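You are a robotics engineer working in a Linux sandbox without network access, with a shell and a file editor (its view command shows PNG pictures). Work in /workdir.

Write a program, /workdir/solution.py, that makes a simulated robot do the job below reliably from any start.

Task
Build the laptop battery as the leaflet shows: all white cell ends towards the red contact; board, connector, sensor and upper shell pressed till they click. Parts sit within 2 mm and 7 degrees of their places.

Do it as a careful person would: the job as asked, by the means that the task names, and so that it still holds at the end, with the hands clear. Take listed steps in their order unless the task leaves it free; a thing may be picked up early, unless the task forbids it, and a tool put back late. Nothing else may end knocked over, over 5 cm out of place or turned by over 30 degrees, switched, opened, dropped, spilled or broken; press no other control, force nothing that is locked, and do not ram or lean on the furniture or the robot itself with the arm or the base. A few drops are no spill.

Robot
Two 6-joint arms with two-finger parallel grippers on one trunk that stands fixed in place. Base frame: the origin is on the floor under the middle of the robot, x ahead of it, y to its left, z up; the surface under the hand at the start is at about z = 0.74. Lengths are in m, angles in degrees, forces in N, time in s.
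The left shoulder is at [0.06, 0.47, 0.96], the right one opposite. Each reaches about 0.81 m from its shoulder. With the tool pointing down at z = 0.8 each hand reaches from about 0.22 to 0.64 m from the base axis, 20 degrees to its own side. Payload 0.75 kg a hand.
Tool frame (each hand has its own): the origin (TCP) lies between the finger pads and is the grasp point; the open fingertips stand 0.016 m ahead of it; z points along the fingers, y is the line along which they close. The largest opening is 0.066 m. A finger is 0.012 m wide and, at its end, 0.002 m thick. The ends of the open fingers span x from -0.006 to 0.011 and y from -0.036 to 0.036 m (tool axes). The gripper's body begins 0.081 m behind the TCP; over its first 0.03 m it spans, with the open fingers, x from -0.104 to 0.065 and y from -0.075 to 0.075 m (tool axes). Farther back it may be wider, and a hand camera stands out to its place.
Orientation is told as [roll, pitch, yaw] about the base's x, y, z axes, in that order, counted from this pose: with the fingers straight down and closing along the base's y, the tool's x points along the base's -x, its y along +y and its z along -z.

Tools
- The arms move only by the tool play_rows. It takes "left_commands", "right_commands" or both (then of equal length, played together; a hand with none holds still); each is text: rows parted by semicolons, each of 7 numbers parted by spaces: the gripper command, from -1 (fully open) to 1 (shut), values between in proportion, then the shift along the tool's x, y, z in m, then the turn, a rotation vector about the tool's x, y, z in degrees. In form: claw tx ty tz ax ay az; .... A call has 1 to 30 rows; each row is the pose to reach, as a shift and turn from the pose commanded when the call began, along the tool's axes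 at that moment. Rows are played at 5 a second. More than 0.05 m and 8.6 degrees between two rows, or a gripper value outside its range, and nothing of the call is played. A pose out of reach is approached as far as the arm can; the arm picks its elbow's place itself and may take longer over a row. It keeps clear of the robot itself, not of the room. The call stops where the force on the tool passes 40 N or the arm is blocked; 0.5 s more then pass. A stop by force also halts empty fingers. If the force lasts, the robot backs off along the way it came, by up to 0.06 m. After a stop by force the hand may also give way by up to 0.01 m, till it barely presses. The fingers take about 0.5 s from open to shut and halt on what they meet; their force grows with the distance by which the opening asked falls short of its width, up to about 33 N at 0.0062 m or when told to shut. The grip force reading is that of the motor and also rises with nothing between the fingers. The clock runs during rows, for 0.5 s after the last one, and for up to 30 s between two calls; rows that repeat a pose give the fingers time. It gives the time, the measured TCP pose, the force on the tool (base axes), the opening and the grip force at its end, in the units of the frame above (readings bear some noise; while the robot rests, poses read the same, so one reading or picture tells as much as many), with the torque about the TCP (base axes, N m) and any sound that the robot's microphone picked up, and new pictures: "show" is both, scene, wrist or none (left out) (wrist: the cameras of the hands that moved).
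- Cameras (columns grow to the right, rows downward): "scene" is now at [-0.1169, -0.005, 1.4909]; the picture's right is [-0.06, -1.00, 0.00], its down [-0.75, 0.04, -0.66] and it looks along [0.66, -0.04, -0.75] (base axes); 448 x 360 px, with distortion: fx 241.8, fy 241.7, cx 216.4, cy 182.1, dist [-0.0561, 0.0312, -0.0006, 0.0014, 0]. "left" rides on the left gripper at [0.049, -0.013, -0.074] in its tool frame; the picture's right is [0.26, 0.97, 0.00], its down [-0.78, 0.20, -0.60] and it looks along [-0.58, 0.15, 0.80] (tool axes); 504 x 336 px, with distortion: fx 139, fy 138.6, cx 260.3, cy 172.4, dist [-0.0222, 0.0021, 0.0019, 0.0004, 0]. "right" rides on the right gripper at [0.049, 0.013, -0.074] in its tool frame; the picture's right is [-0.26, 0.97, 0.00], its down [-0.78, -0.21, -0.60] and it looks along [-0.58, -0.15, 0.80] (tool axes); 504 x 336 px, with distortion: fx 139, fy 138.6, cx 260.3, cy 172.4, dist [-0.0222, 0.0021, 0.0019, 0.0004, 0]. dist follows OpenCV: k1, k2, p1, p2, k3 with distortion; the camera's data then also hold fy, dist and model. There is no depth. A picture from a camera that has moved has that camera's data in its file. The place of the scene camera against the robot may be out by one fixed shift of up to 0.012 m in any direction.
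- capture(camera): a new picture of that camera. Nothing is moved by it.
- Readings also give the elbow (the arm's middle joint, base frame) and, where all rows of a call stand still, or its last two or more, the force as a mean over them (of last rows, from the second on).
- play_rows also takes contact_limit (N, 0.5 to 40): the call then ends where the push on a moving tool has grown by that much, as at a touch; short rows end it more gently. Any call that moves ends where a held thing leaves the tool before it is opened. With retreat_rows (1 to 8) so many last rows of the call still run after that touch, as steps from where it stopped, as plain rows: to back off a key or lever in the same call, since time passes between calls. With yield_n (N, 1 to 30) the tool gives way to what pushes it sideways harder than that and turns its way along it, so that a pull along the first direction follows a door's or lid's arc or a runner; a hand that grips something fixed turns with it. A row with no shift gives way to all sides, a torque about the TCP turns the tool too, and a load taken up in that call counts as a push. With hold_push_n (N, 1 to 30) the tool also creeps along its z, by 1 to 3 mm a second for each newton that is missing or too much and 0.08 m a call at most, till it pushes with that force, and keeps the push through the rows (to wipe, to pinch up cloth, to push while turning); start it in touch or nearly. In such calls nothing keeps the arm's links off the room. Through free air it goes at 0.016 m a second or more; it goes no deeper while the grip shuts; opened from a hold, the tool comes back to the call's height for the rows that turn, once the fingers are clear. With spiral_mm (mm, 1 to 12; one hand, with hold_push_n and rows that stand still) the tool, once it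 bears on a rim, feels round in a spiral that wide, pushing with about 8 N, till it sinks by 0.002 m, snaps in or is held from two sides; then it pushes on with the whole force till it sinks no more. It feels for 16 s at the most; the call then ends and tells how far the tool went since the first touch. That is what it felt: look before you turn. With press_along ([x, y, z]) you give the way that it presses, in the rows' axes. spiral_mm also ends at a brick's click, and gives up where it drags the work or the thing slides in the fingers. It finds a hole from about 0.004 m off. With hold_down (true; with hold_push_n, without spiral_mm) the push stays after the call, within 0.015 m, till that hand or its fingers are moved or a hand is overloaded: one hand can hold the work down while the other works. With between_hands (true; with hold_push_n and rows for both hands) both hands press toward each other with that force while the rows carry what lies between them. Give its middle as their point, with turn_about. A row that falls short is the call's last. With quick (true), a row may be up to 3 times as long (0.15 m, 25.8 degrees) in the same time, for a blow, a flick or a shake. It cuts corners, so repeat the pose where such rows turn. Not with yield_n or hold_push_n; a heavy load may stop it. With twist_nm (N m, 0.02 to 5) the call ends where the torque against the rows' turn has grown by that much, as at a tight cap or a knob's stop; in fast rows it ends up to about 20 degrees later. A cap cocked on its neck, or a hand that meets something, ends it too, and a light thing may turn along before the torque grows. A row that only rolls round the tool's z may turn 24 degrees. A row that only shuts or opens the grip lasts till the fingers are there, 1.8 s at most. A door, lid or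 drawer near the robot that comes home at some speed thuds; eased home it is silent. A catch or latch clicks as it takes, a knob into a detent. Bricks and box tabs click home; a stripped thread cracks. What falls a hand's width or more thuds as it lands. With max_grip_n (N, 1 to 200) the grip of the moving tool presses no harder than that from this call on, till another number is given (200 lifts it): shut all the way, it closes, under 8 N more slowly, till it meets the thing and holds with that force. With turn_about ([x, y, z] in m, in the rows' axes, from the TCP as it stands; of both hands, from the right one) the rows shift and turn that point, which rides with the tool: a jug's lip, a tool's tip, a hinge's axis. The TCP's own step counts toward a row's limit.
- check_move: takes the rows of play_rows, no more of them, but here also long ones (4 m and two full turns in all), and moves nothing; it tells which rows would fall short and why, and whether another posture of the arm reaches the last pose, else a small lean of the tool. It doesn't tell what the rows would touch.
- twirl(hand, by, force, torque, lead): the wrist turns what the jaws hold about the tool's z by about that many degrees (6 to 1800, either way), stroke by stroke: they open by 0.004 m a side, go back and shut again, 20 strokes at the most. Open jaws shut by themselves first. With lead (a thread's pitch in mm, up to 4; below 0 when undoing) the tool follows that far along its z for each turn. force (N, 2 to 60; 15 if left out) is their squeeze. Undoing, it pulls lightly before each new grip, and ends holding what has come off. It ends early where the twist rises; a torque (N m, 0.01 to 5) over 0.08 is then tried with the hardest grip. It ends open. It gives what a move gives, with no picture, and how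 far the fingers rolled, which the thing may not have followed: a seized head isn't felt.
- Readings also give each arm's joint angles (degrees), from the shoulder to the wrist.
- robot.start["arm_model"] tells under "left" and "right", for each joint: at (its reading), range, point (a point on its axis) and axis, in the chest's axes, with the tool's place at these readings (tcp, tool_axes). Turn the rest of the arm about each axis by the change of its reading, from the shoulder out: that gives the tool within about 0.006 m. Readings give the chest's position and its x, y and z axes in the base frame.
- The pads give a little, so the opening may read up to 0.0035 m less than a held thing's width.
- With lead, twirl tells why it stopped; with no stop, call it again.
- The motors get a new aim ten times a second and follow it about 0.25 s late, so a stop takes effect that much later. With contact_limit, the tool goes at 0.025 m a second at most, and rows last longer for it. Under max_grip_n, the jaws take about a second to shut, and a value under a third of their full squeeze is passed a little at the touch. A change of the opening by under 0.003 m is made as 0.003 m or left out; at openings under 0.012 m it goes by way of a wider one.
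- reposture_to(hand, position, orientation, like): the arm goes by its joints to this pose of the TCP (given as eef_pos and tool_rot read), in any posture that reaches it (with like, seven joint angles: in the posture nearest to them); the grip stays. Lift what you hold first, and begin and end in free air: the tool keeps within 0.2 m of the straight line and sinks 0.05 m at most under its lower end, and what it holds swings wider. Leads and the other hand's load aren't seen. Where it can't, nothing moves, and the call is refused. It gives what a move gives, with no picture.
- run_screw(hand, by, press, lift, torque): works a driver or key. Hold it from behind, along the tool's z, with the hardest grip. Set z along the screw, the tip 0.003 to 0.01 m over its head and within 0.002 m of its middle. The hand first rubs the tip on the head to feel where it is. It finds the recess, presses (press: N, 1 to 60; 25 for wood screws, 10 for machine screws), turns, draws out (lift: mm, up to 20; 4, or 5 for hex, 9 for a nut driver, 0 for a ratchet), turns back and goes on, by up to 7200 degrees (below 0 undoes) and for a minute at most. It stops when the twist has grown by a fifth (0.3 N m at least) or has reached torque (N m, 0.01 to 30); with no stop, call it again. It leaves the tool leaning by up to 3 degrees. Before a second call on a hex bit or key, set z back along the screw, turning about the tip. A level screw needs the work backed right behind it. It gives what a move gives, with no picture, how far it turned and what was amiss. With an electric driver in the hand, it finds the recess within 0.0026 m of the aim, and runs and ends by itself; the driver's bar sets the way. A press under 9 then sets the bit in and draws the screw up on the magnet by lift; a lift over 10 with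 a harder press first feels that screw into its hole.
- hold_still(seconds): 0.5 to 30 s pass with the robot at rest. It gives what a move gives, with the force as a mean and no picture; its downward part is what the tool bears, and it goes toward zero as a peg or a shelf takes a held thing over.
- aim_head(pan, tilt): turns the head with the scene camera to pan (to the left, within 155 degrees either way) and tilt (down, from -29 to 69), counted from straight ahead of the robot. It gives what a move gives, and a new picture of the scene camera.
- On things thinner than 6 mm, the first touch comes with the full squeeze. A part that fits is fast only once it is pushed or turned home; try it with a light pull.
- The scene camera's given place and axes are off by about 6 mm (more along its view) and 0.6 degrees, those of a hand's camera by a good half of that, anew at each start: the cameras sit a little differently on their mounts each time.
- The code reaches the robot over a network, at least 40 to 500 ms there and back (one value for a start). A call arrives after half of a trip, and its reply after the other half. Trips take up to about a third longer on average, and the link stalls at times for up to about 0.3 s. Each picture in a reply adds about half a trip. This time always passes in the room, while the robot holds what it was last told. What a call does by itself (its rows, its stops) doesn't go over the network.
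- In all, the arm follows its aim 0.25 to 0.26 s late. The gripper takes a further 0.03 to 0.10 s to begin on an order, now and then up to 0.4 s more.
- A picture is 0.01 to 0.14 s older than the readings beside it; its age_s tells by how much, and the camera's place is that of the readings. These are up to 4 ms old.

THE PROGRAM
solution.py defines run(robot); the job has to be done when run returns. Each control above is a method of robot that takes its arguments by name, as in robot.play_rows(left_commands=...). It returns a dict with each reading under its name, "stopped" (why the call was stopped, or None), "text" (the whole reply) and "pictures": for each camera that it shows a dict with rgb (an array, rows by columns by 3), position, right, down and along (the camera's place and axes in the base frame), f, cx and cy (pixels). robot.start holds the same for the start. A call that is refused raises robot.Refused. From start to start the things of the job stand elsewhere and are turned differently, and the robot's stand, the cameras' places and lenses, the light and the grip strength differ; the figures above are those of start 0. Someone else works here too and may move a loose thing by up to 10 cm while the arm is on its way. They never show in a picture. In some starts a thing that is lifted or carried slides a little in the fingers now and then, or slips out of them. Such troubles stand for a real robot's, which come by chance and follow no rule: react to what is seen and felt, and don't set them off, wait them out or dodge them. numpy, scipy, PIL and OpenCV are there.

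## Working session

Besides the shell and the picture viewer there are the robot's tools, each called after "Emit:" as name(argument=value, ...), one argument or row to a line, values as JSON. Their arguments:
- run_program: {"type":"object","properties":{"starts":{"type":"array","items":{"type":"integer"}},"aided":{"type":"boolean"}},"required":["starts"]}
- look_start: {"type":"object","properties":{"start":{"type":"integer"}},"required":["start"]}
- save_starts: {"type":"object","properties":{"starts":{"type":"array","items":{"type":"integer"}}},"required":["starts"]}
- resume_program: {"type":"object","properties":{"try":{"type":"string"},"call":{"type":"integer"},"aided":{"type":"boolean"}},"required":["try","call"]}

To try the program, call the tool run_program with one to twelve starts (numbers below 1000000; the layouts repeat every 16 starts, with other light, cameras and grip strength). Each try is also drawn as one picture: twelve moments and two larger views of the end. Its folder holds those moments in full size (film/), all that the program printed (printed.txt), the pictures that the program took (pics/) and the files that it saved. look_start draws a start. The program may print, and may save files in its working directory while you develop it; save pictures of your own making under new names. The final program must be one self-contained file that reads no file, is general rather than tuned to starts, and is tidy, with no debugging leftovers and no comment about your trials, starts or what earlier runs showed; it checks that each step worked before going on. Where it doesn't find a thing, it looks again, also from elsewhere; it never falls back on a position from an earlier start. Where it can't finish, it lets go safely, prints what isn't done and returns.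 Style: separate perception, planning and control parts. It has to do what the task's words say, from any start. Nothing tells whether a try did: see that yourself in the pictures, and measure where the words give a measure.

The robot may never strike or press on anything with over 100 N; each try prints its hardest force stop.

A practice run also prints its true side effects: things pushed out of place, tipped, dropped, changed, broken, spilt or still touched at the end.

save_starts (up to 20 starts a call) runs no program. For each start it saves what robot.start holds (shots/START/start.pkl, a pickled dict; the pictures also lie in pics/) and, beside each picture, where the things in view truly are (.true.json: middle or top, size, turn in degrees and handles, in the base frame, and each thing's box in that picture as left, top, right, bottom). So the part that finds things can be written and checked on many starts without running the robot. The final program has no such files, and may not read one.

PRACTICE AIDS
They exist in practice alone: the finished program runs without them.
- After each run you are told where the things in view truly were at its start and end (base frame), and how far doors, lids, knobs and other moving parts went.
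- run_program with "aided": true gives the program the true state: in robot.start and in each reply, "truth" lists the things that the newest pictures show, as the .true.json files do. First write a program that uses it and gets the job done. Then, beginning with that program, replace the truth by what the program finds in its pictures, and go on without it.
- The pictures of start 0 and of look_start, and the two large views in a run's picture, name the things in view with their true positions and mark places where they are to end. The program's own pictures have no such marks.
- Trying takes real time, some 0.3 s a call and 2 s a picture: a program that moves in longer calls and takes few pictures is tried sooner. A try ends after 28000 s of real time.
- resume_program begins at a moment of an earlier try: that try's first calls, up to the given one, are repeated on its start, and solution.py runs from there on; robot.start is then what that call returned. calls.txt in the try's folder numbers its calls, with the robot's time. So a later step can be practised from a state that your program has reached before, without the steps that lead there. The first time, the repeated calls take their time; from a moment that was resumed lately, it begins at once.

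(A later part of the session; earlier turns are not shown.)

```bash
cd /workdir && cat src/e_kin.py src/g_arm.py
```

```text
# ======================================================================================
# Kinematics, and where the tool truly is
# ======================================================================================

class Chain:
    """Kinematics of one arm. The joints are waist, shoulder, elbow, forearm roll, wrist
    pitch and wrist roll; all functions take stacks of postures or poses."""

    UPPER, FORE, HAND = np.array([59.5, 0.0, 300.0]), 300.0, 200.0
    LOW = np.array([-170, -100, 24, -170, 10, -171])
    HIGH = np.array([170, 68.5, 170, 170, 122, 171])
    STIFFNESS = np.array([0.75, 4.6, 4.0, 0.18, 0.65, 0.18])  # N m for each degree

    def __init__(self, shoulder):
        self.shoulder = np.asarray(shoulder, float)

    @staticmethod
    def spin(axis, angles):
        c, s = np.cos(np.radians(angles)), np.sin(np.radians(angles))
        i, j = (axis + 1) % 3, (axis + 2) % 3
        R = np.zeros(np.shape(angles) + (3, 3))
        R[..., axis, axis], R[..., i, i], R[..., j, j], R[..., j, i], R[..., i, j] = 1, c, c, s, -s
        return R

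    def forward(self, q):
        q = np.moveaxis(np.asarray(q, float), -1, 0)
        waist = self.spin(2, q[0])
        fore = waist @ self.spin(1, q[1] + q[2])
        R = fore @ self.spin(2, q[3]) @ self.spin(1, q[4]) @ self.spin(2, q[5])
        T = np.zeros(R.shape[:-2] + (4, 4))
        T[..., :3, :3], T[..., 3, 3] = R, 1
        T[..., :3, 3] = (self.shoulder + waist @ self.spin(1, q[1]) @ self.UPPER
                         + self.FORE * fore[..., 2] + self.HAND * R[..., 2])
        return T

    def inverse(self, T):
        """Postures for tool poses. A pose beyond the reach gives an elbow below its range."""
        R = T[..., :3, :3]
        x, y, z = np.moveaxis(T[..., :3, 3] - self.HAND * R[..., 2] - self.shoulder, -1, 0)
        upper, offset = np.linalg.norm(self.UPPER), np.arctan2(self.UPPER[0], self.UPPER[2])
        cos = ((x * x + y * y + z * z - upper ** 2 - self.FORE ** 2) / (2 * upper * self.FORE)).clip(-1, 1)
        bend = np.arccos(cos)
        lift = np.arctan2(np.hypot(x, y), z) - np.arctan2(self.FORE * np.sin(bend), upper + self.FORE * cos)
        waist, shoulder, elbow = np.degrees([np.arctan2(y, x), lift - offset, bend + offset])
        M = np.swapaxes(self.spin(2, waist) @ self.spin(1, shoulder + elbow), -1, -2) @ R
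        wrist = np.degrees([np.arctan2(M[..., 1, 2], M[..., 0, 2]), np.arccos(M[..., 2, 2].clip(-1, 1)),
                            np.arctan2(M[..., 2, 1], -M[..., 2, 0])])
        return np.stack([waist, shoulder, elbow, *wrist], -1)

    def give(self, q, force):
        """How far the joints give way when the fingertips push with a force."""
        tips = (self.forward(q + 0.01 * np.r_[np.zeros((1, 6)), np.eye(6)]) @ TIP)[:, :3, 3]
        return (tips[1:] - tips[0]) / np.radians(0.01) / 1000 @ force / self.STIFFNESS

    def margin(self, q):
        """Degrees that are left to the nearest joint limit."""
        return np.minimum(q - self.LOW, self.HIGH - q).min(-1)


class Calibration:
    """A Kalman filter for how the true tool pose differs from the read one: joint offsets, a
    shift of the shoulder and of the tool, sag, and a rest that holds only near one posture."""

    LASTING = np.array([1.4, 0.4, 0.5, 3.0, 2.5, 2.5, 10.0, 10.0, 3.0, 1.0, 0.7, 1.0, 0.4, 0.4, 0.5])
    LOCAL = np.array([0.7, 0.7, 0.7, 0.3, 0.3, 0.3])

    def __init__(self, chain):
        self.chain, self.q = chain, np.zeros(6)
        self.x = np.zeros(21)
        self.P = np.diag(np.r_[self.LASTING, self.LOCAL] ** 2)

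    @staticmethod
    def offsets(q, x):
        upper, fore, hand = np.sin(np.radians([q[..., 1], q[..., 1] + q[..., 2], q[..., 1] + q[..., 2] + q[..., 4]]))
        load = np.stack([0 * fore, 0.6 * (upper + fore) - 1, fore - 1, 0 * fore, hand, 0 * fore], -1)
        return x[:6] + load * x[[12, 12, 13, 13, 14, 14]]

    def tool(self, q, x=None):
        """The true tool pose at these joint readings."""
        x = self.x if x is None else x
        return shift(x[6:9]) @ self.chain.forward(q + self.offsets(q, x)) @ shift(x[9:12]) @ from_vector(x[15:])

    def posture(self, T):
        """The joint readings at which the tool truly has that pose."""
        x = self.x
        q = self.chain.inverse(shift(-x[6:9]) @ T @ inv(shift(x[9:12]) @ from_vector(x[15:])))
        return q - self.offsets(q - self.offsets(q, x), x)

    def margin(self, T):
        return self.chain.margin(self.posture(T))

    def move_to(self, q):
        keep = np.r_[np.ones(15), np.full(6, np.exp(-np.linalg.norm((q - self.q) / [20, 20, 30, 60, 60, 90])))]
        self.q, self.x = q, self.x * keep
        self.P = self.P * np.outer(keep, keep) + np.diag(np.r_[np.zeros(15), self.LOCAL ** 2] * (1 - keep ** 2))

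    def jacobian(self):
        back = inv(self.tool(self.q))
        return np.array([to_vector(back @ self.tool(self.q, self.x + 0.01 * e)) for e in np.eye(21)]).T * 100

    def doubt(self):
        """A matrix that turns six unit normal numbers into an error of the tool pose."""
        J = self.jacobian()
        return np.linalg.cholesky(J @ self.P @ J.T + np.eye(6) * 0.02 ** 2)

    def learn(self, found, covariance):
        """Take in what a picture told about those six numbers."""
        gain = self.P @ self.jacobian().T @ np.linalg.inv(self.doubt()).T
        self.x = self.x + gain @ found
        self.P = self.P - gain @ (np.eye(6) - covariance) @ gain.T


class Lag:
    """A Kalman filter for how far each joint rests from its command: it sags under the arm's
    weight, and friction holds it back against the way that it last went."""

    USUAL = np.array([[0, 0, 0.08, 0], [0, -1.0, 0.15, 0.85], [0, -0.4, 0.2, 0.2],
                      [0, 0, 0.12, 0], [0, -0.1, 0.23, 0], [0, 0, 0.14, 0]])
    DOUBT = np.array([[0.1, 0, 0.1, 0], [0.2, 0.7, 0.1, 0.3], [0.2, 0.4, 0.1, 0.15],
                      [0.1, 0, 0.1, 0], [0.2, 0.3, 0.1, 0], [0.1, 0, 0.1, 0]])

    def __init__(self):
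        self.x, self.P = self.USUAL.copy(), self.DOUBT[:, None] ** 2 * np.eye(4)

    @staticmethod
    def terms(q, way):
        upper, fore, hand = np.sin(np.radians([q[1] + 11, q[1] + q[2], q[1] + q[2] + q[4]]))
        load = np.array([0, 0.7 * upper + 0.3 * fore, fore, 0, hand, 0])
        return np.c_[np.ones(6), load, way, way * load]

    def expected(self, q, way):
        return (self.terms(q, way) * self.x).sum(1)

    def learn(self, q, way, lag, travelled):
        self.P = self.P + np.diag([1, 0, 0.05, 0]) * (0.07 ** 2 + 0.1 ** 2 * min(travelled / 20, 1))
        terms = self.terms(q, way)
        spread = np.einsum("jab,jb->ja", self.P, terms)
        gain = spread / ((spread * terms).sum(1, keepdims=True) + 0.15 ** 2)
        self.x = self.x + gain * np.clip(lag - self.expected(q, way), -1, 1)[:, None]
        self.P = self.P - gain[:, :, None] * spread[:, None]
# ======================================================================================
# Control of one arm
# ======================================================================================

class Trouble(Exception):
    """A step did not go as planned."""


class Arm:
    """Moves one arm so that its tool truly gets where it is wanted, and takes its pictures."""

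    def __init__(self, robot, side):
        self.robot, self.side, self.sign = robot, side, 1 if side == "left" else -1
        shoulder = np.add(robot.start["chest position"], robot.start["arm_model"][side]["point"][1])
        self.chain = Chain(1000 * shoulder)
        self.calibration, self.lag = Calibration(self.chain), Lag()
        self.way, self.opening, self.command = np.zeros(6), OPEN, None
        self.gain, self.clicks = 1.0, 0
        self.read(robot.start)
        self.mount = inv(self.told) @ View(robot.start["pictures"][side]).told

    def read(self, reply):
        turned = Rotation.from_euler("xyz", reply[self.side + "_tool_rot"], degrees=True).as_matrix()
        self.told = pose(turned, 1000 * np.array(reply[self.side + "_eef_pos"])) @ DOWN
        self.q = self.chain.inverse(self.told)
        self.gap = 1000 * reply[self.side + "_finger_gap"]
        self.force = np.linalg.norm(reply[self.side + "_wrist_force"])
        self.calibration.move_to(self.q)
        self.reply = reply

    @property
    def tool(self):
        return self.calibration.tool(self.q)

    def solids(self):
        return fingers(self.tool, self.gap) + [(BODY, self.tool)]

    def anchor(self):
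        """Rows count from the commanded pose, which is known only after a move to a given pose."""
        q = self.q + self.lag.expected(self.q, np.zeros(6))
        self.command, self.way = self.chain.forward(q.clip(Chain.LOW - 3, Chain.HIGH + 2)), np.zeros(6)
        angles = Rotation.from_matrix((self.command @ DOWN)[:3, :3]).as_euler("xyz", degrees=True)
        self.read(self.robot.reposture_to(hand=self.side, position=self.command[:3, 3] / 1000, orientation=angles,
                                          like=self.reply[self.side + "_joint angles"]))

    def commands(self, postures):
        """Commanded poses, near enough to each other, that make up for sag and friction."""
        poses, last = [self.command], self.q
        for q in postures:
            self.way = np.where(abs(q - last) > 0.04, np.sign(q - last), self.way)
            goal = np.clip(q + self.lag.expected(q, self.way), Chain.LOW - 3, Chain.HIGH + 2)
            poses += between(poses[-1], self.chain.forward(goal), 48, 8.4)
            last = q
        return poses[1:]

    def run(self, postures, rest=1, free=True, show=False):
        """Pass through joint postures. In free air, the rest of the lag is learnt."""
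        if self.command is None:
            self.anchor()
        start, poses = self.q, self.commands(postures)
        poses += [poses[-1] if poses else self.command] * (rest + show)
        while poses:
            steps = [to_vector(inv(self.command) @ T) for T in poses[:20]]
            rows = ";".join("%.4f %.6f %.6f %.6f %.4f %.4f %.4f" % (1 - 2 * self.opening / OPEN, *v[:3] / 1000, *v[3:])
                            for v in steps)
            self.command, poses = poses[len(steps) - 1], poses[len(steps):]
            extra = {"show": "wrist"} if show and not poses else {}
            reply = self.robot.play_rows(**{self.side + "_commands": rows}, **extra)
            self.read(reply)
            trace_call(self, free)  #dev
            self.clicks += bool(re.search("heard.*(snap|click)", reply["text"]))
            if reply["stopped"]:
                self.command = None
                raise Trouble("the %s arm was stopped" % self.side)
        if free and len(postures):
            self.lag.learn(self.q, self.way, self.chain.inverse(self.command) - self.q, abs(self.q - start).max())
        return self.view() if show else None

    def view(self):
        picture = self.reply["pictures"].get(self.side) or self.robot.capture(camera=self.side)["pictures"][self.side]
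        view = View(picture, self.gain)
        view.arm, view.q, view.gap = self, self.q, self.gap
        return self.place(view)

    def place(self, view):
        """Give one of this arm's pictures its pose, by what is now known of the arm."""
        self.calibration.move_to(view.q)
        view.tool = self.calibration.tool(view.q)
        view.pose = view.tool @ self.mount
        return view

    def move(self, goal, step=30.0, **how):
        return self.run(self.calibration.posture(np.array(between(self.tool, goal, step))), **how)

    def bear(self, goal, force, rows=2, **how):
        """Aim for a pose and, as far as something is in the way, push on it with a force."""
        q = self.calibration.posture(goal)
        start = self.q if self.command is None else self.chain.inverse(self.command) - self.lag.expected(self.q, self.way)
        end = q + self.chain.give(q, force)
        return self.run(start + np.linspace(0, 1, rows + 1)[1:, None] * (end - start), free=False, **how)

    def relax(self):
        """Stay in place and push on nothing."""
        self.way = np.zeros(6)
        self.run([self.q], free=False)

    def miss(self, goal, point=TIP):
        """From where a point of the tool is to where it would be at the goal."""
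        return (goal @ point)[:3, 3] - (self.tool @ point)[:3, 3]

    def settle(self, goal, tolerance=0.8, point=TIP, tries=4):
        """The joints stick and slip, so a pose is approached again until it is met."""
        for _ in range(tries):
            if np.linalg.norm(self.miss(goal, point) / tolerance) < 1:
                return
            self.move(goal)

    def grip(self, opening, rest=3, show=False):
        self.opening = opening
        return self.run([], rest, show=show)
```

```bash
cd /workdir && cat src/f_plan.py
```

```text
# ======================================================================================
# Planning: grasps, room for the hand, and ways through the air
# ======================================================================================

FINGER_POINTS = np.array([(x, y, z) for z in (16, 13, 10, 6, 1, -6, -16, -32, -55)
                          for x in np.linspace(max(-2.1 - 0.37 * (16 - z), -25.6), 7.8 + 0.22 * (16 - z), 3)
                          for y in (0.1 + 0.102 * (16 - z), 1.5 + 0.44 * (16 - max(z, -38)))])
BODY = Shape().box((-104, 68), (-75, 75), (-125, -79), BLACK).box((-45, 45), (-45, 45), (-240, -111), BLACK)
BODY_POINTS = np.array([(x, y, -79) for x in np.linspace(-104, 68, 8) for y in np.linspace(-75, 75, 7)]
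                       + [(x, y, -125) for x in (-104, -18, 68) for y in (-75, 0, 75)]
                       + [(x, y, z) for x in (-45, 45) for y in (-45, 45) for z in (-170, -240)])


def finger_cloud(openings):
    """The points of both fingers, for each opening."""
    one = FINGER_POINTS + np.multiply.outer(np.asarray(openings, float) / 2, Y)[..., None, :]
    return np.concatenate([one, one * [1, -1, 1]], -2)


def hand_cloud(opening):
    return np.r_[finger_cloud(opening), BODY_POINTS]


def clearance(points, solids):
    """The least distance of each set of points from (shape, pose) solids, up to 30 mm."""
    flat = points.reshape(-1, 3)
    least = np.full(len(flat), 30.0)
    for shape, T in solids:
        corners = apply(T, np.concatenate(shape.corners))
        near = np.flatnonzero(flat[:, 2] < corners[:, 2].max() + 30)
        near = near[((flat[near] > corners.min(0) - 30) & (flat[near] < corners.max(0) + 30)).all(1)]
        if len(near):
            least[near] = np.minimum(least[near], shape.clearance(apply(inv(T), flat[near])))
    return least.reshape(points.shape[:-1]).min(-1)


def pointing(tip, yaw=0.0, lean=0.0, towards=0.0):
    """The tool pose with the fingertips at a place, pointing down and, by lean, towards a heading."""
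    return shift(tip) @ turn(Z, towards) @ turn(Y, -lean) @ turn(Z, yaw - towards) @ DOWN @ inv(TIP)


def drawn_back(tool, way):
    return tool @ shift(0, 0, -way)


def spread_for(width):
    """The opening with which fingers come to a part of that width."""
    return np.minimum(width + 12, OPEN)


def loosened(kind, width):
    """The opening with which fingers leave a part."""
    return np.minimum(width + (4 if kind is CELL else 9), OPEN)


def hands_apart(tool, width, tools, widths):
    """How much room a hand leaves each of some others on one part, while either is open."""
    room = np.full(len(tools), np.inf)
    for opening, openings in (width, spread_for(widths)), (spread_for(width), widths):
        theirs, mine = inv(tool) @ tools, inv(tools) @ tool
        bodies = np.minimum(BODY.clearance(apply(theirs, BODY_POINTS)), BODY.clearance(apply(mine, BODY_POINTS)))
        room = np.minimum(room, bodies.min(1) / 3 - 3)
        for points, gap in ((apply(theirs, finger_cloud(openings)), opening),
                            (apply(mine, finger_cloud(opening)), openings[:, None])):
            room = np.minimum(room, BODY.clearance(points).min(1) - 6)
            points[..., 1] = np.abs(points[..., 1]) - gap / 2
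            room = np.minimum(room, FINGERS[1].clearance(points).min(1))
    return room


class Grasp(collections.namedtuple("Grasp", "arm tool width in_air", defaults=[False])):
    """An arm's hold on a part: the tool's pose in the part's frame, the width in the fingers,
    and whether the part is taken from the other hand or from the table."""


class Grasps:
    """All ways to hold a kind of part, with a cost for being off the middle or aslant."""

    def __init__(self, kind):
        half, found = kind.half, []
        for close, entry, side in itertools.product(range(3), range(3), (-1, 1)):
            if close == entry or half[close] > 29 or (kind in (CELL, LID) and (close, entry, side) != (0, 2, 1)):
                continue
            along = 3 - close - entry
            last = half[along] - 5
            offsets = np.linspace(-last, last, 2 * int(last / 12) + 3)
            across, normal = np.eye(3)[close], side * np.eye(3)[entry]
            for lean, offset, flip in itertools.product(range(-40, 41, 10), offsets, (-1, 1)):
                corner = 5 * abs(np.sin(np.radians(lean)))
                depth = min({CELL: 12.0, LID: 9.0}.get(kind, 7.0), 2 * half[entry] - corner)
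                ahead = apply(turn(across, lean), -normal)
                tip = normal * (half[entry] - depth) + offset * np.eye(3)[along]
                axes = np.c_[np.cross(flip * across, ahead), flip * across, ahead]
                cost = (lean / (35 if half[entry] > 4 else 25)) ** 2 + 2 * (offset / (half[along] + 15)) ** 2
                found.append((pose(axes, tip) @ inv(TIP), 2 * half[close], cost))
        self.tools, self.widths, self.costs = map(np.array, zip(*found))
        self.spun = kind.alike[:, None] @ self.tools

    def passing(self, tool, width):
        """For each grasp: the cost of taking the part over with it from a hand that holds it so,
        and the tool pose for that."""
        spun = self.spun[::1 + len(self.spun) // 20]
        apart = np.degrees(np.arccos((spun[..., :3, 2] @ tool[:3, 2]).clip(-1, 1)))
        able = (apart > 65) & (apart < 135) & (np.linalg.norm((spun @ TIP - tool @ TIP)[..., :3, 3], axis=-1) > 5)
        room = np.zeros(able.shape)
        room[able] = hands_apart(tool, width, spun[able], np.broadcast_to(self.widths, able.shape)[able])
        cost = np.where(room > 1, 2 / room.clip(1, 6) + ((apart - 95) / 50) ** 2, np.inf)
        return cost.min(0), spun[cost.argmin(0), np.arange(len(self.tools))]

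    def cost_like(self, tool):
        return self.costs[np.linalg.norm((self.spun - tool)[..., :3, :] / (1, 1, 1, 30), axis=(2, 3)).min(0).argmin()]

    @functools.lru_cache(maxsize=None)
    def passing_from(self, index):
        return self.passing(self.tools[index], self.widths[index])


GRASPS = {kind: Grasps(kind) for kind in KINDS}


class Entry:
    """The way of a part into its seat with one end, the toe, ahead of the other, the heel."""

    State = collections.namedtuple("State", "toe heel back across")

    def __init__(self, kind, seat, end):
        self.kind, self.seat, self.end = kind, seat, end
        self.toe, self.heel = (shift(0, side * kind.half[1], -kind.half[2]) for side in (end, -end))
        self.rise = 2 * kind.half[1] * np.sin(np.radians(kind.tilt))
        self.ahead, self.aside = end * seat[:3, 1], seat[:3, 0]
        self.last = 8.0 if kind is CELL else 0.0

    def pose(self, height, tilt=0.0, back=0.0, across=0.0, yaw=0.0):
        """The part with its toe that far over, behind and beside its place, and a share of the tilt."""
        tilted = about(self.toe, [0, 0, 0, -self.end * tilt * self.kind.tilt, 0, 0])
        return self.seat @ shift(across, -self.end * back, height) @ tilted @ turn(Z, yaw)

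    def state(self, T):
        toe, heel = ((inv(self.seat @ point) @ T @ point)[:3, 3] for point in (self.toe, self.heel))
        return self.State(toe[2], heel[2], -self.end * toe[1], toe[0])


class Planner:
    """Plans within what the bench knows."""

    HAND_OVER, STOPOVER, FEW = 2.0, 2.0, 14

    def __init__(self, bench, arms):
        self.bench, self.arms = bench, arms

    def other(self, arm):
        return self.arms[1] if arm is self.arms[0] else self.arms[0]

    def stand_cost(self, arm, tools, openings, but=None):
        """What it costs to have the tool at a stack of poses; infinite where it cannot be."""
        cost, able = np.full(tools.shape[:-2], np.inf), tools[..., 2, 2] < -0.66
        margin = np.zeros(able.shape)
        margin[able] = np.minimum(arm.calibration.margin(tools[able]),
                                  arm.calibration.margin(drawn_back(tools[able], 35)) + 1)
        able &= margin > 2.5
        if able.any():
            solids, chosen = self.bench.solids(but), tools[able]
            tips, body = apply(chosen, finger_cloud(np.broadcast_to(openings, able.shape)[able])), apply(chosen, BODY_POINTS)
            beside = clearance(tips, solids)
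            over = np.minimum(clearance(body, solids), body[..., 2].min(1) - TABLE_Z)
            depth = self.bench.clutter.depth(body) if self.bench.clutter else 0
            cost[able] = np.where((tips[..., 2].min(1) > TABLE_Z - 3) & (beside > 0.2) & (over > 6),
                                  2 / (1 + np.abs(beside)) ** 2 + 8 / over.clip(1) + 4 / margin[able]
                                  + 3 * (1 + chosen[:, 2, 2]) + 0.1 * depth, np.inf)
        return cost

    def pick_costs(self, arm, part, but=None):
        """For each symmetry and grasp; a grasp like one that has failed costs more."""
        grasps = GRASPS[part.kind]
        tools = part.lying @ grasps.spun
        cost = self.stand_cost(arm, tools, spread_for(grasps.widths), but or part) + grasps.costs
        for failed in part.failed:
            cost += 2 * np.exp(-np.linalg.norm((tools - failed)[..., :3, :] / (0.6, 0.6, 0.6, 20), axis=(2, 3)))
        return cost

    def place_costs(self, arm, part, place, tools, widths):
        """For each end that may lead, each symmetry and each of the tool poses."""
        kind, costs = part.kind, []
        tools = np.where((widths < 2 * kind.half[0] + 1)[:, None, None], kind.alike[:, None] @ tools, np.eye(4))
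        entries = [Entry(kind, self.bench.seat(place), end) for end in (1, -1)]
        home = self.stand_cost(arm, entries[0].pose(entries[0].last) @ tools, loosened(kind, widths), part)
        for entry in entries:
            costs.append(np.full(home.shape, np.inf))
            able = np.isfinite(home)
            leading = entry.pose(max(kind.mouth - entry.rise, 0), 1, 1.5) @ tools[able]
            costs[-1][able] = 0.6 * home[able] + 0.4 * self.stand_cost(
                arm, leading, np.broadcast_to(widths, able.shape)[able], part)
        return np.array(costs)

    def entry(self, part, place):
        """The cost, the symmetry and the way for putting a part in as it is held; or None."""
        costs = self.place_costs(part.holder, part, place, inv(part.in_hand)[None], np.array([part.width]))[..., 0]
        end, spin = np.unravel_index(costs.argmin(), costs.shape)
        if np.isfinite(costs.min()):
            return costs.min(), inv(part.kind.alike[spin]), Entry(part.kind, self.bench.seat(place), (1, -1)[end])

    def holds(self, part, place):
        """The least cost of bringing a part to its place, and the series of grasps for that: it may
        change hands twice in the air, or be set down once. If it is held, that grasp is the first."""
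        grasps, plans, starts = GRASPS[part.kind], [(np.inf, None)], []
        ends = {arm: self.place_costs(arm, part, place, grasps.tools, grasps.widths).min((0, 1)) + 2 * grasps.costs
                for arm in self.arms}
        if part.holder:
            held, direct = Grasp(part.holder, inv(part.in_hand), part.width), self.entry(part, place)
            starts.append((0.0, held, UPRIGHT, lambda: grasps.passing(held.tool, held.width)))
            plans += [(direct[0] + 2 * grasps.cost_like(held.tool), [held])] if direct else []
        for arm in () if part.holder else self.arms:
            costs = self.pick_costs(arm, part)
            spins, costs = part.kind.alike[costs.argmin(0)], costs.min(0)
            for k in {*self.cheapest(costs), *self.cheapest(costs + ends[arm])[:1]}:
                grasp = Grasp(arm, spins[k] @ grasps.tools[k], grasps.widths[k])
                starts.append((costs[k], grasp, spins[k], functools.partial(grasps.passing_from, k)))
                plans.append((costs[k] + ends[arm][k], [grasp]))
        best = min(plans, key=lambda plan: plan[0])
        starts.sort(key=lambda start: start[0])
        for start in starts:
            best = self.by_hand_over(part, ends, best, *start)
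        for (start, grasp, *_), arm in itertools.product(starts[:4], self.arms):
            for k in self.cheapest(ends[arm])[:2]:
                cost, second = start + self.STOPOVER + ends[arm][k], Grasp(arm, grasps.tools[k], grasps.widths[k])
                if cost + 1 < best[0]:
                    best = min(best, (cost + self.stopover(part, grasp, second)[0], [grasp, second]), key=lambda plan: plan[0])
        return best

    def by_hand_over(self, part, ends, best, start, grasp, spin, passing):
        """The best plan so far, or a better one in which the other hand takes over from that grasp."""
        grasps, giver, taker, start = GRASPS[part.kind], grasp.arm, self.other(grasp.arm), start + self.HAND_OVER
        if start + min(ends[taker].min(), self.HAND_OVER + ends[giver].min()) >= best[0]:
            return best
        onward, tools = passing()
        options = [(start + (onward + ends[taker])[k], k, None) for k in self.cheapest(onward + ends[taker])[:3]]
        for last in self.cheapest(ends[giver]) if part.kind not in (CELL, LID) else ():
            rest = start + self.HAND_OVER + ends[giver][last]
            if rest < best[0]:
                via = onward + grasps.costs + grasps.passing_from(last)[0]
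                options += [(rest + via[k], k, last) for k in self.cheapest(via)[:2]]
        for cost, k, last in sorted(options, key=lambda option: option[0]):
            series = [grasp, Grasp(taker, spin @ tools[k], grasps.widths[k], True)]
            series += [] if last is None else [Grasp(giver, spin @ grasps.tools[last], grasps.widths[last], True)]
            if cost < best[0] and all(self.meeting(*pair) is not None for pair in zip(series, series[1:])):
                return cost, series
        return best

    def cheapest(self, costs):
        order = np.argsort(costs)[:self.FEW]
        return order[np.isfinite(costs[order])].tolist()

    def trial_poses(self):
        chance, poses = np.random.default_rng(0), np.tile(np.eye(4), (20000, 1, 1))
        poses[:, :3, :3] = Rotation.random(len(poses), chance).as_matrix()
        poses[:, :3, 3] = chance.uniform((330, -50, 830), (420, 50, 980), (len(poses), 3))
        return poses

    def meeting(self, giving, taking):
        """A pose in the air for a part, at which both hands can hold it; or None."""
        poses = self.trial_poses
        for grasp in giving, taking:
            ahead = poses[:, :3, :3] @ grasp.tool[:3, 2]
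            poses = poses[(ahead[:, 2] < -0.2) & (ahead[:, 1] * grasp.arm.sign < -0.3)]
        cost = 0.008 * poses[:, 2, 3]
        for grasp in giving, taking:
            tools, calibration = poses @ grasp.tool, grasp.arm.calibration
            margin = np.minimum(calibration.margin(tools), calibration.margin(drawn_back(tools, 60)))
            able = (margin > 6) & (apply(tools, BODY_POINTS[[0, 6, 49, 55, 56, 58, 62, 64]])[..., 2].min(1) > TABLE_Z + 50)
            cost += np.where(able, 10 / margin.clip(1) + (1 + tools[:, 2, 2]) ** 2 + np.abs(tools[:, 0, 2] - 0.2), np.inf)
        return poses[cost.argmin()] if np.isfinite(cost).any() else None

    def room_for(self, part, poses):
        """How much bare table there is round a part at each of some poses."""
        points = apply(poses, part.kind.cloud)
        return np.minimum(self.bench.clutter.at(self.bench.clutter.room, points).min(1),
                          clearance(points, self.bench.solids(part)))

    def stopover(self, part, giving, taking=None):
        """The cost and the pose of a place on the table where a hand can set a part down: upright,
        if it is to be taken again with a given grasp, else on whichever side is the lowest."""
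        kind, chance = part.kind, np.random.default_rng(0)
        sides = kind.alike if taking or kind is CELL else [UPRIGHT, FACE_UP, FACE_DOWN, *(turn(X, a) for a in (90, 180, 270))]
        side = min(sides, key=lambda side: (side @ giving.tool)[2, 2])
        poses = np.tile(np.eye(4), (8000, 1, 1))
        poses[:, :3, :3] = Chain.spin(2, chance.uniform(-180, 180, len(poses)))
        poses[:, :2, 3] = chance.uniform((270, -300), (640, 300), (len(poses), 2))
        poses[:, 2, 3] = TABLE_Z + (kind.half[2] if kind is CELL else np.abs(side[2, :3]) @ kind.half)
        holds = [giving._replace(tool=side @ giving.tool)] + [taking] * bool(taking)
        for arm, tool, *_ in holds:
            poses = poses[arm.calibration.margin(poses @ tool) > 4]
        room = self.room_for(part, poses @ side) if len(poses) else np.zeros(0)
        poses, room = poses[room > 8][:300], room[room > 8][:300]
        cost = 8 / room + sum(self.stand_cost(arm, poses @ tool, spread_for(width), part) for arm, tool, width, _ in holds)
        return (cost.min(), poses[cost.argmin()] @ side) if len(poses) else (np.inf, None)

    def touch(self, points, but=None, yaws=range(0, 360, 45), arms=None):
        """The cost, the arm and the tool pose for pressing shut fingers on the first of some points
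        and on to the others."""
        tools = np.array([pointing(points[0], yaw, lean, towards) for yaw in yaws
                          for lean, towards in [(0, 0), *itertools.product((8, 16, 24, 32, 40), range(-90, 91, 30))]])
        costs = np.array([np.mean([self.stand_cost(arm, shift(point - points[0] + 3 * Z) @ tools, 0.0, but)
                                   for point in points], 0) for arm in arms or self.arms])
        arm, k = np.unravel_index(costs.argmin(), costs.shape)
        return costs.min(), (arms or self.arms)[arm], tools[k]

    def pull(self, part):
        """The arm, the tool pose and the way for drawing a part nearer by its top; or None."""
        start, options = part.lying, []
        for angle, length in itertools.product(range(90, 271, 15), (35, 55, 80)):
            way = length * turn(Z, angle)[:3, 0]
            room = self.room_for(part, np.array([shift(k * way) @ start for k in (0.5, 1)])).min()
            moved = Part(part.kind, shift(way) @ start)
            cost = min(self.pick_costs(arm, moved, part).min() for arm in self.arms)
            options.append((min(cost, 14 - length / 40) + 0.5 * max(12 - room, 0) + length / 100, way))
        way = min(options, key=lambda option: option[0])[1]
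        top = np.abs(start[2, :3]) @ part.kind.half * Z
        options = []
        for share in np.linspace(-0.8, 0.8, 5):
            point = apply(start, share * part.kind.half * Y) + top
            cost, arm, tool = self.touch([point, point + way], part)
            options.append((cost + 3 * abs(share) - share * start[:3, 1] @ unit(way), arm, tool, way))
        cost, *plan = min(options, key=lambda option: option[0])
        return plan if np.isfinite(cost) else None

    def sights(self, arm, seed):
        """Five poses from which a hand sees much of the lower shell, in postures as unlike as may be."""
        chance, shell = np.random.default_rng(seed), self.bench.shell
        tools = np.array([pointing(shell[:3, 3] + (x, arm.sign * y, z), *angles) for x, y, z, *angles in
                          chance.uniform((-90, 0, 55, -180, 0, -180), (30, 170, 90, 180, 30, 180), (2000, 6))])
        tools = tools[np.isfinite(self.stand_cost(arm, tools, OPEN))]
        seen = apply(inv(tools) @ shell, [(x, y, 10) for x in (-25, 25) for y in np.linspace(-110, 110, 12)])
        seen = ((abs(seen[..., 0] - 57) < 53) & (abs(seen[..., 1]) < 130)).sum(1)
        tools = tools[seen >= np.percentile(seen, 70)]
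        q = arm.calibration.posture(tools) * [2, 2, 1, 2, 2, 0.6]
        chosen = [abs(q[:, 3:] - [0, 140, 0]).sum(1).argmin()]
        for _ in range(4):
            chosen.append(np.linalg.norm(q[:, None] - q[chosen], axis=2).min(1).argmax())
        return tools[sorted(chosen, key=lambda k: q[k, 5])]

    def closer_sights(self, arm, spot):
        """Up to three poses, low and well apart, from which a hand sees the table round a spot."""
        chance, spot, chosen = np.random.default_rng(len(self.bench.decoys)), np.r_[spot[:2], TABLE_Z], []
        tools = np.array([pointing(spot + offset, *angles) for offset, angles in zip(
            chance.uniform((-110, -110, 70), (70, 110, 120), (1000, 3)), chance.uniform((-180, 0, -180), (180, 30, 180), (1000, 3)))])
        aim = apply(inv(tools), spot[None])[:, 0]
        cost = (self.stand_cost(arm, tools, OPEN) + np.hypot(aim[:, 0] - 55, aim[:, 1]) / 20
                + self.bench.clutter.depth(apply(tools, hand_cloud(OPEN))) + abs(arm.calibration.posture(tools)[:, 5]) / 90)
        while len(chosen) < 3 and cost.min() < 9:
            chosen.append(tools[cost.argmin()])
            cost[np.linalg.norm(tools[:, :2, 3] - chosen[-1][:2, 3], axis=1) < 70] = np.inf
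        return chosen

    def route(self, arm, goal):
        """Joint postures from where the arm is to a pose, on the lowest way that clears everything."""
        ends = arm.q, arm.calibration.posture(goal)
        held = [part for part in self.bench.parts if part.holder is arm]
        cloud = np.concatenate([hand_cloud(arm.opening)] + [apply(part.in_hand, part.kind.cloud) for part in held])
        other, best = self.other(arm), None
        for height in (0, 70, 110, 160, 220) if self.bench.clutter else (100,):
            vias = [ends[0], *(self.raised(arm, q, height) for q in ends), ends[1]]
            path = np.concatenate([self.joint_steps(arm, a, b) for a, b in zip(vias, vias[1:]) if a is not b])
            if not self.bench.clutter:
                return path
            points = apply(arm.calibration.tool(np.r_[[ends[0]], path]), cloud)
            room = np.min([clearance(points, self.bench.solids() + other.solids()), points[..., 2].min(1) - TABLE_Z,
                           30 - self.bench.clutter.depth(points)], 0)
            tips = points[:, 0]
            way = [np.linalg.norm(tips - tips[k], axis=1) for k in (0, -1)]
            wanted = np.min([np.full(len(room), 28), room[0] - 3 + 0.2 * way[0], room[-1] - 3 + 0.2 * way[1]], 0)
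            lack = (wanted - room).max()
            if lack <= 0:
                return path
            if best is None or lack < best[0] - 1:
                best = lack, path
        return best[1]

    @staticmethod
    def raised(arm, q, height):
        """The posture with the fingertips at least that high over the table."""
        tool = arm.calibration.tool(q)
        lift = TABLE_Z + height - (tool @ TIP)[2, 3]
        if lift <= 0:
            return q
        inward = unit((arm.chain.shoulder - tool[:3, 3]) * (1, 1, 0))
        tools = np.array([shift(lift * Z + way * inward) @ tool for way in range(0, 100, 5)])
        return arm.calibration.posture(tools[arm.calibration.margin(tools).clip(max=4).argmax()]).clip(Chain.LOW, Chain.HIGH)

    @staticmethod
    def joint_steps(arm, a, b):
        sweep = arm.chain.forward(a + np.linspace(0, 1, 13)[:, None] * (b - a))
        length, angle = np.sum([distance(A, B) for A, B in zip(sweep, sweep[1:])], 0)
        count = int(max(length / 36, angle / 7.5)) + 1
        return a + np.linspace(0, 1, count + 1)[1:, None] * (b - a)
```

```bash
cd /workdir && cat src/h_handle.py src/i_fit.py
```

```text
# ======================================================================================
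# Control: looking round, and handling parts
# ======================================================================================

class Rig:
    """Both arms and the bench, with the moves through free air and the looks at the table."""

    def __init__(self, robot):
        self.robot, self.bench = robot, Bench()
        self.arms = [Arm(robot, "left"), Arm(robot, "right")]
        self.planner = Planner(self.bench, self.arms)

    def travel(self, arm, goal, **how):
        return arm.run(self.planner.route(arm, goal), **how)

    @staticmethod
    def parked(arm):
        return pointing([300, 380 * arm.sign, 1000], -30 * arm.sign)

    def park(self, arm):
        if distance(arm.tool, self.parked(arm))[0] > 40:
            self.travel(arm, self.parked(arm))

    def make_way(self, arm):
        self.park(self.planner.other(arm))

    def scene(self):
        return View(self.robot.capture(camera="scene")["pictures"]["scene"])

    def get_ready(self):
        """Find the lower shell, learn how the hands and their cameras truly sit, and find the parts."""
        bench = self.bench
        for arm in self.arms:
            self.park(arm)
        scene = self.scene()
        score, bench.shell = find_shell(scene)
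        for pan in 0, 25, -25:
            if score < 0.6:
                scene = View(self.robot.aim_head(pan=pan, tilt=52)["pictures"]["scene"])
                score, bench.shell = find_shell(scene)
        if score < 0.6:
            raise Trouble("the lower shell is not to be seen")
        scene.rgb *= table_gain(scene, bench.shell)
        views = []
        for arm in self.arms:
            wide = self.look_over(arm)
            arm.gain = np.median([table_gain(view, bench.shell) for view in wide], 0)
            for view in wide:
                view.rgb *= arm.gain
            views += wide + self.calibrate(arm)
            self.park(arm)
        bench.take_stock([view.arm.place(view) for view in views] + [scene], False)

    def look_over(self, arm):
        spots = (320, 400), (480, 400), (470, 170), (320, 90)
        return [self.travel(arm, pointing([x, y * arm.sign, 950]), show=True) for x, y in spots]

    def calibrate(self, arm):
        views = []
        for seed in range(3):
            fresh = []
            for goal, opening in zip(self.planner.sights(arm, seed), (OPEN, OPEN, 36, OPEN, 36)):
                arm.opening = opening
                fresh.append(self.travel(arm, goal, show=True))
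            calibrate_camera(arm, fresh[:4])
            views += fresh
            missed = [view for k, view in enumerate(fresh) if not self.bench.register(view, k < 3)]
            if sum(not self.bench.register(view) for view in missed) <= 1:
                note("calibrated", arm.side, arm.calibration.x[:15])  #dev
                return views
        raise Trouble("the %s hand's camera does not make out the lower shell" % arm.side)

    def search(self):
        """Look the table over again, and more closely where a part was last seen."""
        bench, views = self.bench, []
        for arm in self.arms:
            self.make_way(arm)
            arm.opening = OPEN
            for goal in self.planner.closer_sights(arm, bench.last_seen) if bench.last_seen is not None else ():
                views.append(self.travel(arm, goal, show=True))
            views += self.look_over(arm)
        self.park(arm)
        scene = self.scene()
        scene.rgb *= table_gain(scene, bench.shell)
        bench.take_stock(views + [scene], True)


class Handler:
    """Picks parts up, passes them on and sets them down. A step ends early, with nothing amiss,
    where a closer look shows that it has to be planned anew."""

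    ROUGH, NEAR = np.array([6, 6, 4, 5, 5, 7.0]), np.array([2, 2, 2, 1.5, 1.5, 2])
    SLIPPED, STEADY = np.array([2, 0.4, 2, 3, 7, 1.5]), np.array([0.7, 0.2, 0.7, 1.5, 2, 0.7])

    def __init__(self, rig):
        self.rig, self.bench, self.planner = rig, rig.bench, rig.planner

    def watch(self, part, view, spread=SLIPPED):
        """See that a part is still in the hand, and how."""
        if part.holder.gap < 0.45 * part.width:
            raise Trouble("the %s has slipped out" % part.kind.name)
        self.bench.locate_held(part, view, spread)

    def sight(self, part, views, spread):
        if not self.bench.locate(part, views, spread):
            self.bench.lose(part)
            raise Trouble("the %s is not where it was seen" % part.kind.name)

    def close_on(self, part, grasp):
        """The last of the way to a part, and the grip."""
        arm, goal = grasp.arm, part.lying @ grasp.tool
        arm.settle(drawn_back(goal, 11), 1.0)
        arm.move(goal, 5, free=False)
        arm.settle(goal, 1.2, tries=2)
        note("at the grasp", arm.side, arm.miss(goal))  #dev
        if np.linalg.norm(arm.miss(goal)) > 4:
            raise Trouble("the fingers do not get to the %s" % part.kind.name)
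        arm.grip(0, 5)
        note("gap %.1f of %.1f" % (arm.gap, grasp.width))  #dev
        if not max(0.45 * grasp.width, grasp.width - 4) < arm.gap < grasp.width + 2:
            raise Trouble("the fingers have not got the %s" % part.kind.name)
        part.grasped(arm, grasp.width)

    def pick(self, part, grasp):
        arm, planned = grasp.arm, part.lying
        self.rig.make_way(arm)
        arm.opening = max(spread_for(grasp.width), 30)
        views = [self.rig.travel(arm, drawn_back(planned @ grasp.tool, 45), show=True)]
        self.sight(part, views, self.ROUGH)
        tips = apply(part.lying @ grasp.tool, finger_cloud(arm.opening))
        for other in self.bench.parts:
            if other is not part and clearance(tips, [(other.kind.solid, other.lying)]) < 8:
                self.bench.locate(other, views, self.ROUGH / 2)
        goal = part.lying @ grasp.tool
        if distance(planned, part.lying)[1] > 25 or np.isinf(
                self.planner.stand_cost(arm, goal[None], spread_for(grasp.width), part)[0]):
            return
        arm.opening, planned = spread_for(grasp.width), part.lying
        views.append(arm.move(drawn_back(goal, 15), 15, show=True))
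        self.sight(part, views, self.NEAR)
        if distance(planned, part.lying)[1] > 25:
            return
        part.failed.append(part.lying @ grasp.tool)
        self.close_on(part, grasp)
        part.failed.clear()
        self.watch(part, arm.move(shift(0, 0, 24) @ arm.tool, 8, show=True))

    def hand_over(self, part, giving, taking):
        giver, taker, planned = giving.arm, taking.arm, part.in_hand
        self.rig.park(taker)
        self.watch(part, self.rig.travel(giver, self.planner.meeting(giving, taking) @ giving.tool, show=True))
        if np.greater(distance(planned, part.in_hand), (3, 8)).any():
            return
        part.lying, taker.opening = part.pose, max(spread_for(taking.width), 30)
        self.rig.travel(taker, drawn_back(part.lying @ taking.tool, 70))
        views = []
        for way, spread in (38, [4, 4, 4, 2, 2, 2]), (13, [2, 2, 2, 1.5, 1.5, 1.5]):
            views.append(taker.move(drawn_back(part.lying @ taking.tool, way), 15, show=True))
            if not self.bench.locate_offered(part, views, spread):
                raise Trouble("the %s is not to be seen in the other hand" % part.kind.name)
            if distance(planned, part.in_hand)[1] > 45:
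                return taker.move(drawn_back(taker.tool, 60))
            taker.opening = spread_for(taking.width)
        self.close_on(part, taking)
        giver.grip(spread_for(giving.width))
        giver.move(drawn_back(giver.tool, 55), 12)
        self.rig.park(giver)
        self.watch(part, taker.grip(0, 0, show=True))

    def let_go(self, part):
        """Open the fingers, draw them off and see where the part stays."""
        arm = part.holder
        arm.relax()
        part.released()
        arm.grip(loosened(part.kind, part.width))
        arm.move(drawn_back(arm.tool, 12), 4, free=False)
        arm.opening = max(arm.opening, 30)
        return arm.move(drawn_back(arm.tool, 16), 8, show=True)

    def set_down(self, part, taking=None):
        arm = part.holder
        spot = self.planner.stopover(part, Grasp(arm, inv(part.in_hand), part.width), taking)[1]
        if spot is None:
            raise Trouble("there is no room for the %s" % part.kind.name)
        self.rig.make_way(arm)
        self.watch(part, self.rig.travel(arm, shift(0, 0, 22) @ spot @ inv(part.in_hand), show=True))
        spot = min((spot @ twin for twin in part.kind.twins), key=lambda T: distance(T, part.pose)[1])
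        arm.move(shift(0, 0, 4) @ spot @ inv(part.in_hand), 8)
        arm.move(shift(0, 0, -1.5) @ spot @ inv(part.in_hand), 2, free=False)
        self.sight(part, [self.let_go(part)], self.NEAR)

    def touch(self, arm, tool):
        """Bring shut fingertips down on something, and give the pose in which they bear on it."""
        arm.settle(shift(0, 0, 7) @ tool, 1.0)
        for depth in 1.5, 4, 7:
            arm.move(shift(0, 0, -depth) @ tool, 3, free=False)
            if arm.miss(shift(0, 0, -depth) @ tool)[2] < -1.2:
                break
        return arm.tool

    def lift_off(self, arm):
        arm.relax()
        arm.move(shift(0, 0, 14) @ arm.tool, 5, free=False)
        arm.opening = 36
        return arm.move(drawn_back(arm.tool, 20), 10, show=True)

    def pull_nearer(self, part):
        plan = self.planner.pull(part)
        if not plan:
            self.bench.lose(part)
            raise Trouble("the %s is out of reach" % part.kind.name)
        arm, tool, way = plan
        self.rig.make_way(arm)
        on_part, planned, arm.opening = inv(part.lying) @ tool, part.lying, 36
        self.sight(part, [self.rig.travel(arm, drawn_back(tool, 35), show=True)], self.ROUGH)
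        if distance(planned, part.lying)[1] > 25:
            return
        arm.opening = 0
        start = self.touch(arm, part.lying @ on_part)
        arm.bear(start, -3 * Z)
        arm.bear(shift(way) @ start, -3 * Z + 1.5 * unit(way), 12)
        part.lying = shift(-arm.miss(start) * (1, 1, 0)) @ part.lying
        self.sight(part, [self.lift_off(arm)], 1.5 * self.ROUGH)
# ======================================================================================
# Control: putting parts into the lower shell
# ======================================================================================

class Fitter(Handler):
    """The joints are too soft and sticky to hit a slot exactly. So one corner of a part goes in
    first, with room to spare, and is then pushed against the slot's end, which guides the rest."""

    SPARE = 2.5

    def check(self, part, view, spread=Handler.STEADY):
        self.bench.register(view)
        self.watch(part, view, spread)

    def put_in(self, part, place):
        arm, kind = part.holder, part.kind
        self.rig.make_way(arm)
        _, spin, entry = self.planner.entry(part, place)
        part.reframe(spin)
        planned = part.in_hand
        if kind is LID:
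            return self.put_on(part, place)

        def tool(*where, **how):
            return entry.pose(*where, **how) @ inv(part.in_hand)

        self.check(part, self.rig.travel(arm, tool(kind.mouth + 20, 1, self.SPARE), show=True), self.SLIPPED)
        if np.greater(distance(planned, part.in_hand), (3, 8)).any():
            return
        self.lead_toe(part, entry, tool)
        if self.lower_heel(part, entry, tool) and kind is not CELL:
            self.work_down(part, entry, tool)
            if kind.clicks and np.abs(self.bench.offset(part, place)).max() < 3:
                part.clicked = self.press(arm, -self.bench.shell[:3, 0])
        view = self.let_go(part)
        if kind is CELL and np.abs(self.bench.offset(part, place)).max() < 13:
            part.lying = self.bench.seat(place) @ shift(0, 0, 2)
        self.review(part, place, view)

    def lead_toe(self, part, entry, tool):
        """Dip the toe into the slot, aiming anew as long as it lands on the rim."""
        arm, top, deep = part.holder, max(part.kind.mouth, RIM - FLOOR), part.kind.mouth - entry.rise
        for across in 0, 0, 0.6, -0.6, 0, 1.2, -1.2:
            self.check(part, arm.move(tool(top + 5, 1, self.SPARE, across), 6, show=True))
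            tolerance = 1.2 - 0.6 * np.abs(entry.aside)
            arm.settle(tool(top + 3, 1, self.SPARE, across), tolerance, part.in_hand @ entry.toe)
            note("hover", entry.state(part.pose))  #dev
            arm.move(tool(deep - 0.7, 1, self.SPARE, across), 2.5, free=False)
            note("dip", entry.state(part.pose), "wanted %.1f" % deep)  #dev
            if entry.state(part.pose).toe < deep + 1.9:
                return
        raise Trouble("the %s does not find its slot" % part.kind.name)

    def lower_heel(self, part, entry, tool):
        """Push the toe against the slot's end and let the heel down."""
        arm, deep = part.holder, part.kind.mouth - entry.rise
        for force in 1.0, 1.8, 2.8:
            arm.bear(tool(deep + 1.2, 1), force * entry.ahead, 3)
            note("slide", entry.state(part.pose))  #dev
            if not -3 < entry.state(part.pose).back < 1.2 and force < 2.5:
                continue
            arm.bear(tool(deep - 1, 0.6), force * entry.ahead)
            note("heel", entry.state(part.pose))  #dev
            if entry.state(part.pose).heel < part.kind.mouth - 1.2:
                arm.bear(tool(entry.last), 0.4 * entry.ahead, 3)
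                note("level", entry.state(part.pose))  #dev
                return True
        return False

    def work_down(self, part, entry, tool):
        """Rock a part under a light push till it is down."""
        arm = part.holder
        for amount in 0, 1, 1.5, 2, 2.5:
            for along, across in ((1, 1), (-1, -1), (1, -1), (-1, 1)) if amount else ():
                push = amount * (0.5 * along * entry.ahead + 0.3 * across * entry.aside)
                arm.bear(tool(0, yaw=along * across * amount * 15 / part.kind.half[1]), push - 2.5 * Z, rest=0)
            self.check(part, arm.bear(tool(0), -2.5 * Z, show=True))
            state = entry.state(part.pose)
            note("down", state)  #dev
            if max(state.toe, state.heel) < (2.2 if part.kind.clicks else 1.0):
                return

    def press(self, arm, inward, most=26):
        """Press down harder and harder till something clicks. A slight slant keeps the shell from tipping."""
        start, clicks = arm.tool, arm.clicks
        for force in range(6, most + 1, 2):
            arm.bear(start, force * (0.08 * inward - Z), 1)
            note("press", force, "reads %.0f" % arm.force, -arm.miss(start))  #dev
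            if arm.clicks > clicks or arm.force > 33 or np.linalg.norm(arm.miss(start)) > 7:
                break
        return arm.clicks > clicks

    def review(self, part, place, view):
        """See whether a part that has been let go sits in its place."""
        self.bench.register(view)
        self.sight(part, [view], [1, 1, 2.5, 3, 3, 2])
        offset = self.bench.offset(part, place)
        note("review", part.kind.name, offset.ravel(), part.clicked)  #dev
        if np.abs(offset).max() < (2.5 if part.clicked else 1.5) and part.clicked == part.kind.clicks:
            part.place = place

    def is_started(self, part, place):
        """Whether a loose part is in its slot, but not home."""
        offset = self.bench.offset(part, place)
        return np.abs(offset[:, :2]).max() < 2.5 and offset[:, 2].max() < part.kind.mouth - 1.5

    def press_home(self, part, place):
        """Press with the fingertips on a part that is in its slot."""
        bench, kind = self.bench, part.kind
        heights = bench.offset(part, place)[:, 2]
        along = 0.5 * kind.half[1] * np.clip(heights[1] - heights[0], -1, 1)
        across = heading(part.lying[:3, 1]) - 90

        def point():
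            return apply(part.lying, along * Y) + kind.half[2] * Z

        cost, arm, tool = self.planner.touch([point()], part, (across, across + 180))
        if np.isinf(cost):
            raise Trouble("the %s cannot be pressed" % kind.name)
        self.rig.make_way(arm)
        tool, arm.opening = shift(-point()) @ tool, 36
        view = self.rig.travel(arm, drawn_back(shift(point()) @ tool, 25), show=True)
        bench.register(view)
        bench.locate(part, [view], self.NEAR / 2)
        arm.opening = 0
        self.touch(arm, shift(point()) @ tool)
        part.clicked |= self.press(arm, -bench.shell[:3, 0], 26 if kind.clicks else 8) and kind.clicks
        part.lying = shift((bench.seat(place)[2, 3] - part.lying[2, 3]) / 2 * Z) @ part.lying
        self.review(part, place, self.lift_off(arm))

    def put_on(self, lid, place):
        """Hook a front corner of the upper shell over the lip, draw it up to the lip, and fold it down."""
        arm, seat, planned = lid.holder, self.bench.seat(place), lid.in_hand
        end = 1 if (inv(lid.in_hand) @ TIP)[1, 3] > 0 else -1
        corners = LID.half * [(-1, end, -1), (-1, -end, -1), (1, end, -1), (1, -end, -1)]
        inward = seat[:3, 0] - end * seat[:3, 1]

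        def tool(height, out=(0, 0), tilt=0.0, roll=0.0):
            tipped = about(shift(corners[0]), [0, 0, 0, -end * tilt, -roll, 0])
            return seat @ shift(-out[0], end * out[1], height) @ tipped @ inv(lid.in_hand)

        def state():
            return apply(inv(seat) @ lid.pose, corners) - corners

        self.check(lid, self.rig.travel(arm, tool(26, (65, 0)), show=True), self.SLIPPED)
        if np.greater(distance(planned, lid.in_hand), (5, 8)).any():
            return
        arm.move(tool(22), 15)
        arm.settle(tool(20, (0, 0), 0.7, 4), 1.0)
        arm.move(tool(6, (0.5, 0.5), 0.7, 4), 4)
        for out in (1, 1), (1, 1), (2, 2), (0.3, 2), (2, 0.3):
            arm.move(tool(4.5, out, 0.7, 4), 3, free=False)
            arm.settle(tool(4, out, 0.7, 4), 0.8)
            note("lid hover", state().ravel())  #dev
            arm.bear(tool(-1, out, 0.7, 4), -1.0 * Z, 3)
            note("lid corner", state().ravel())  #dev
            arm.bear(tool(0, (0, 0), 0.7, 4), 1.5 * inward - 1.5 * Z, 3)
            note("lid drawn", state().ravel())  #dev
            arm.bear(tool(0, (0, 0), 0, 4), 1.5 * inward - 2 * Z, 2)
            note("lid edge", state().ravel())  #dev
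            arm.bear(tool(0), 1.0 * inward - 3 * Z, 4)
            note("lid folded", state().ravel())  #dev
            self.check(lid, arm.bear(tool(0), -4 * Z, show=True))
            note("lid seen", state().ravel())  #dev
            lid.clicked = self.press(arm, 0 * X)
            note("lid pressed", state().ravel())  #dev
            if lid.clicked:
                break
            arm.relax()
        self.review(lid, place, self.let_go(lid))
```

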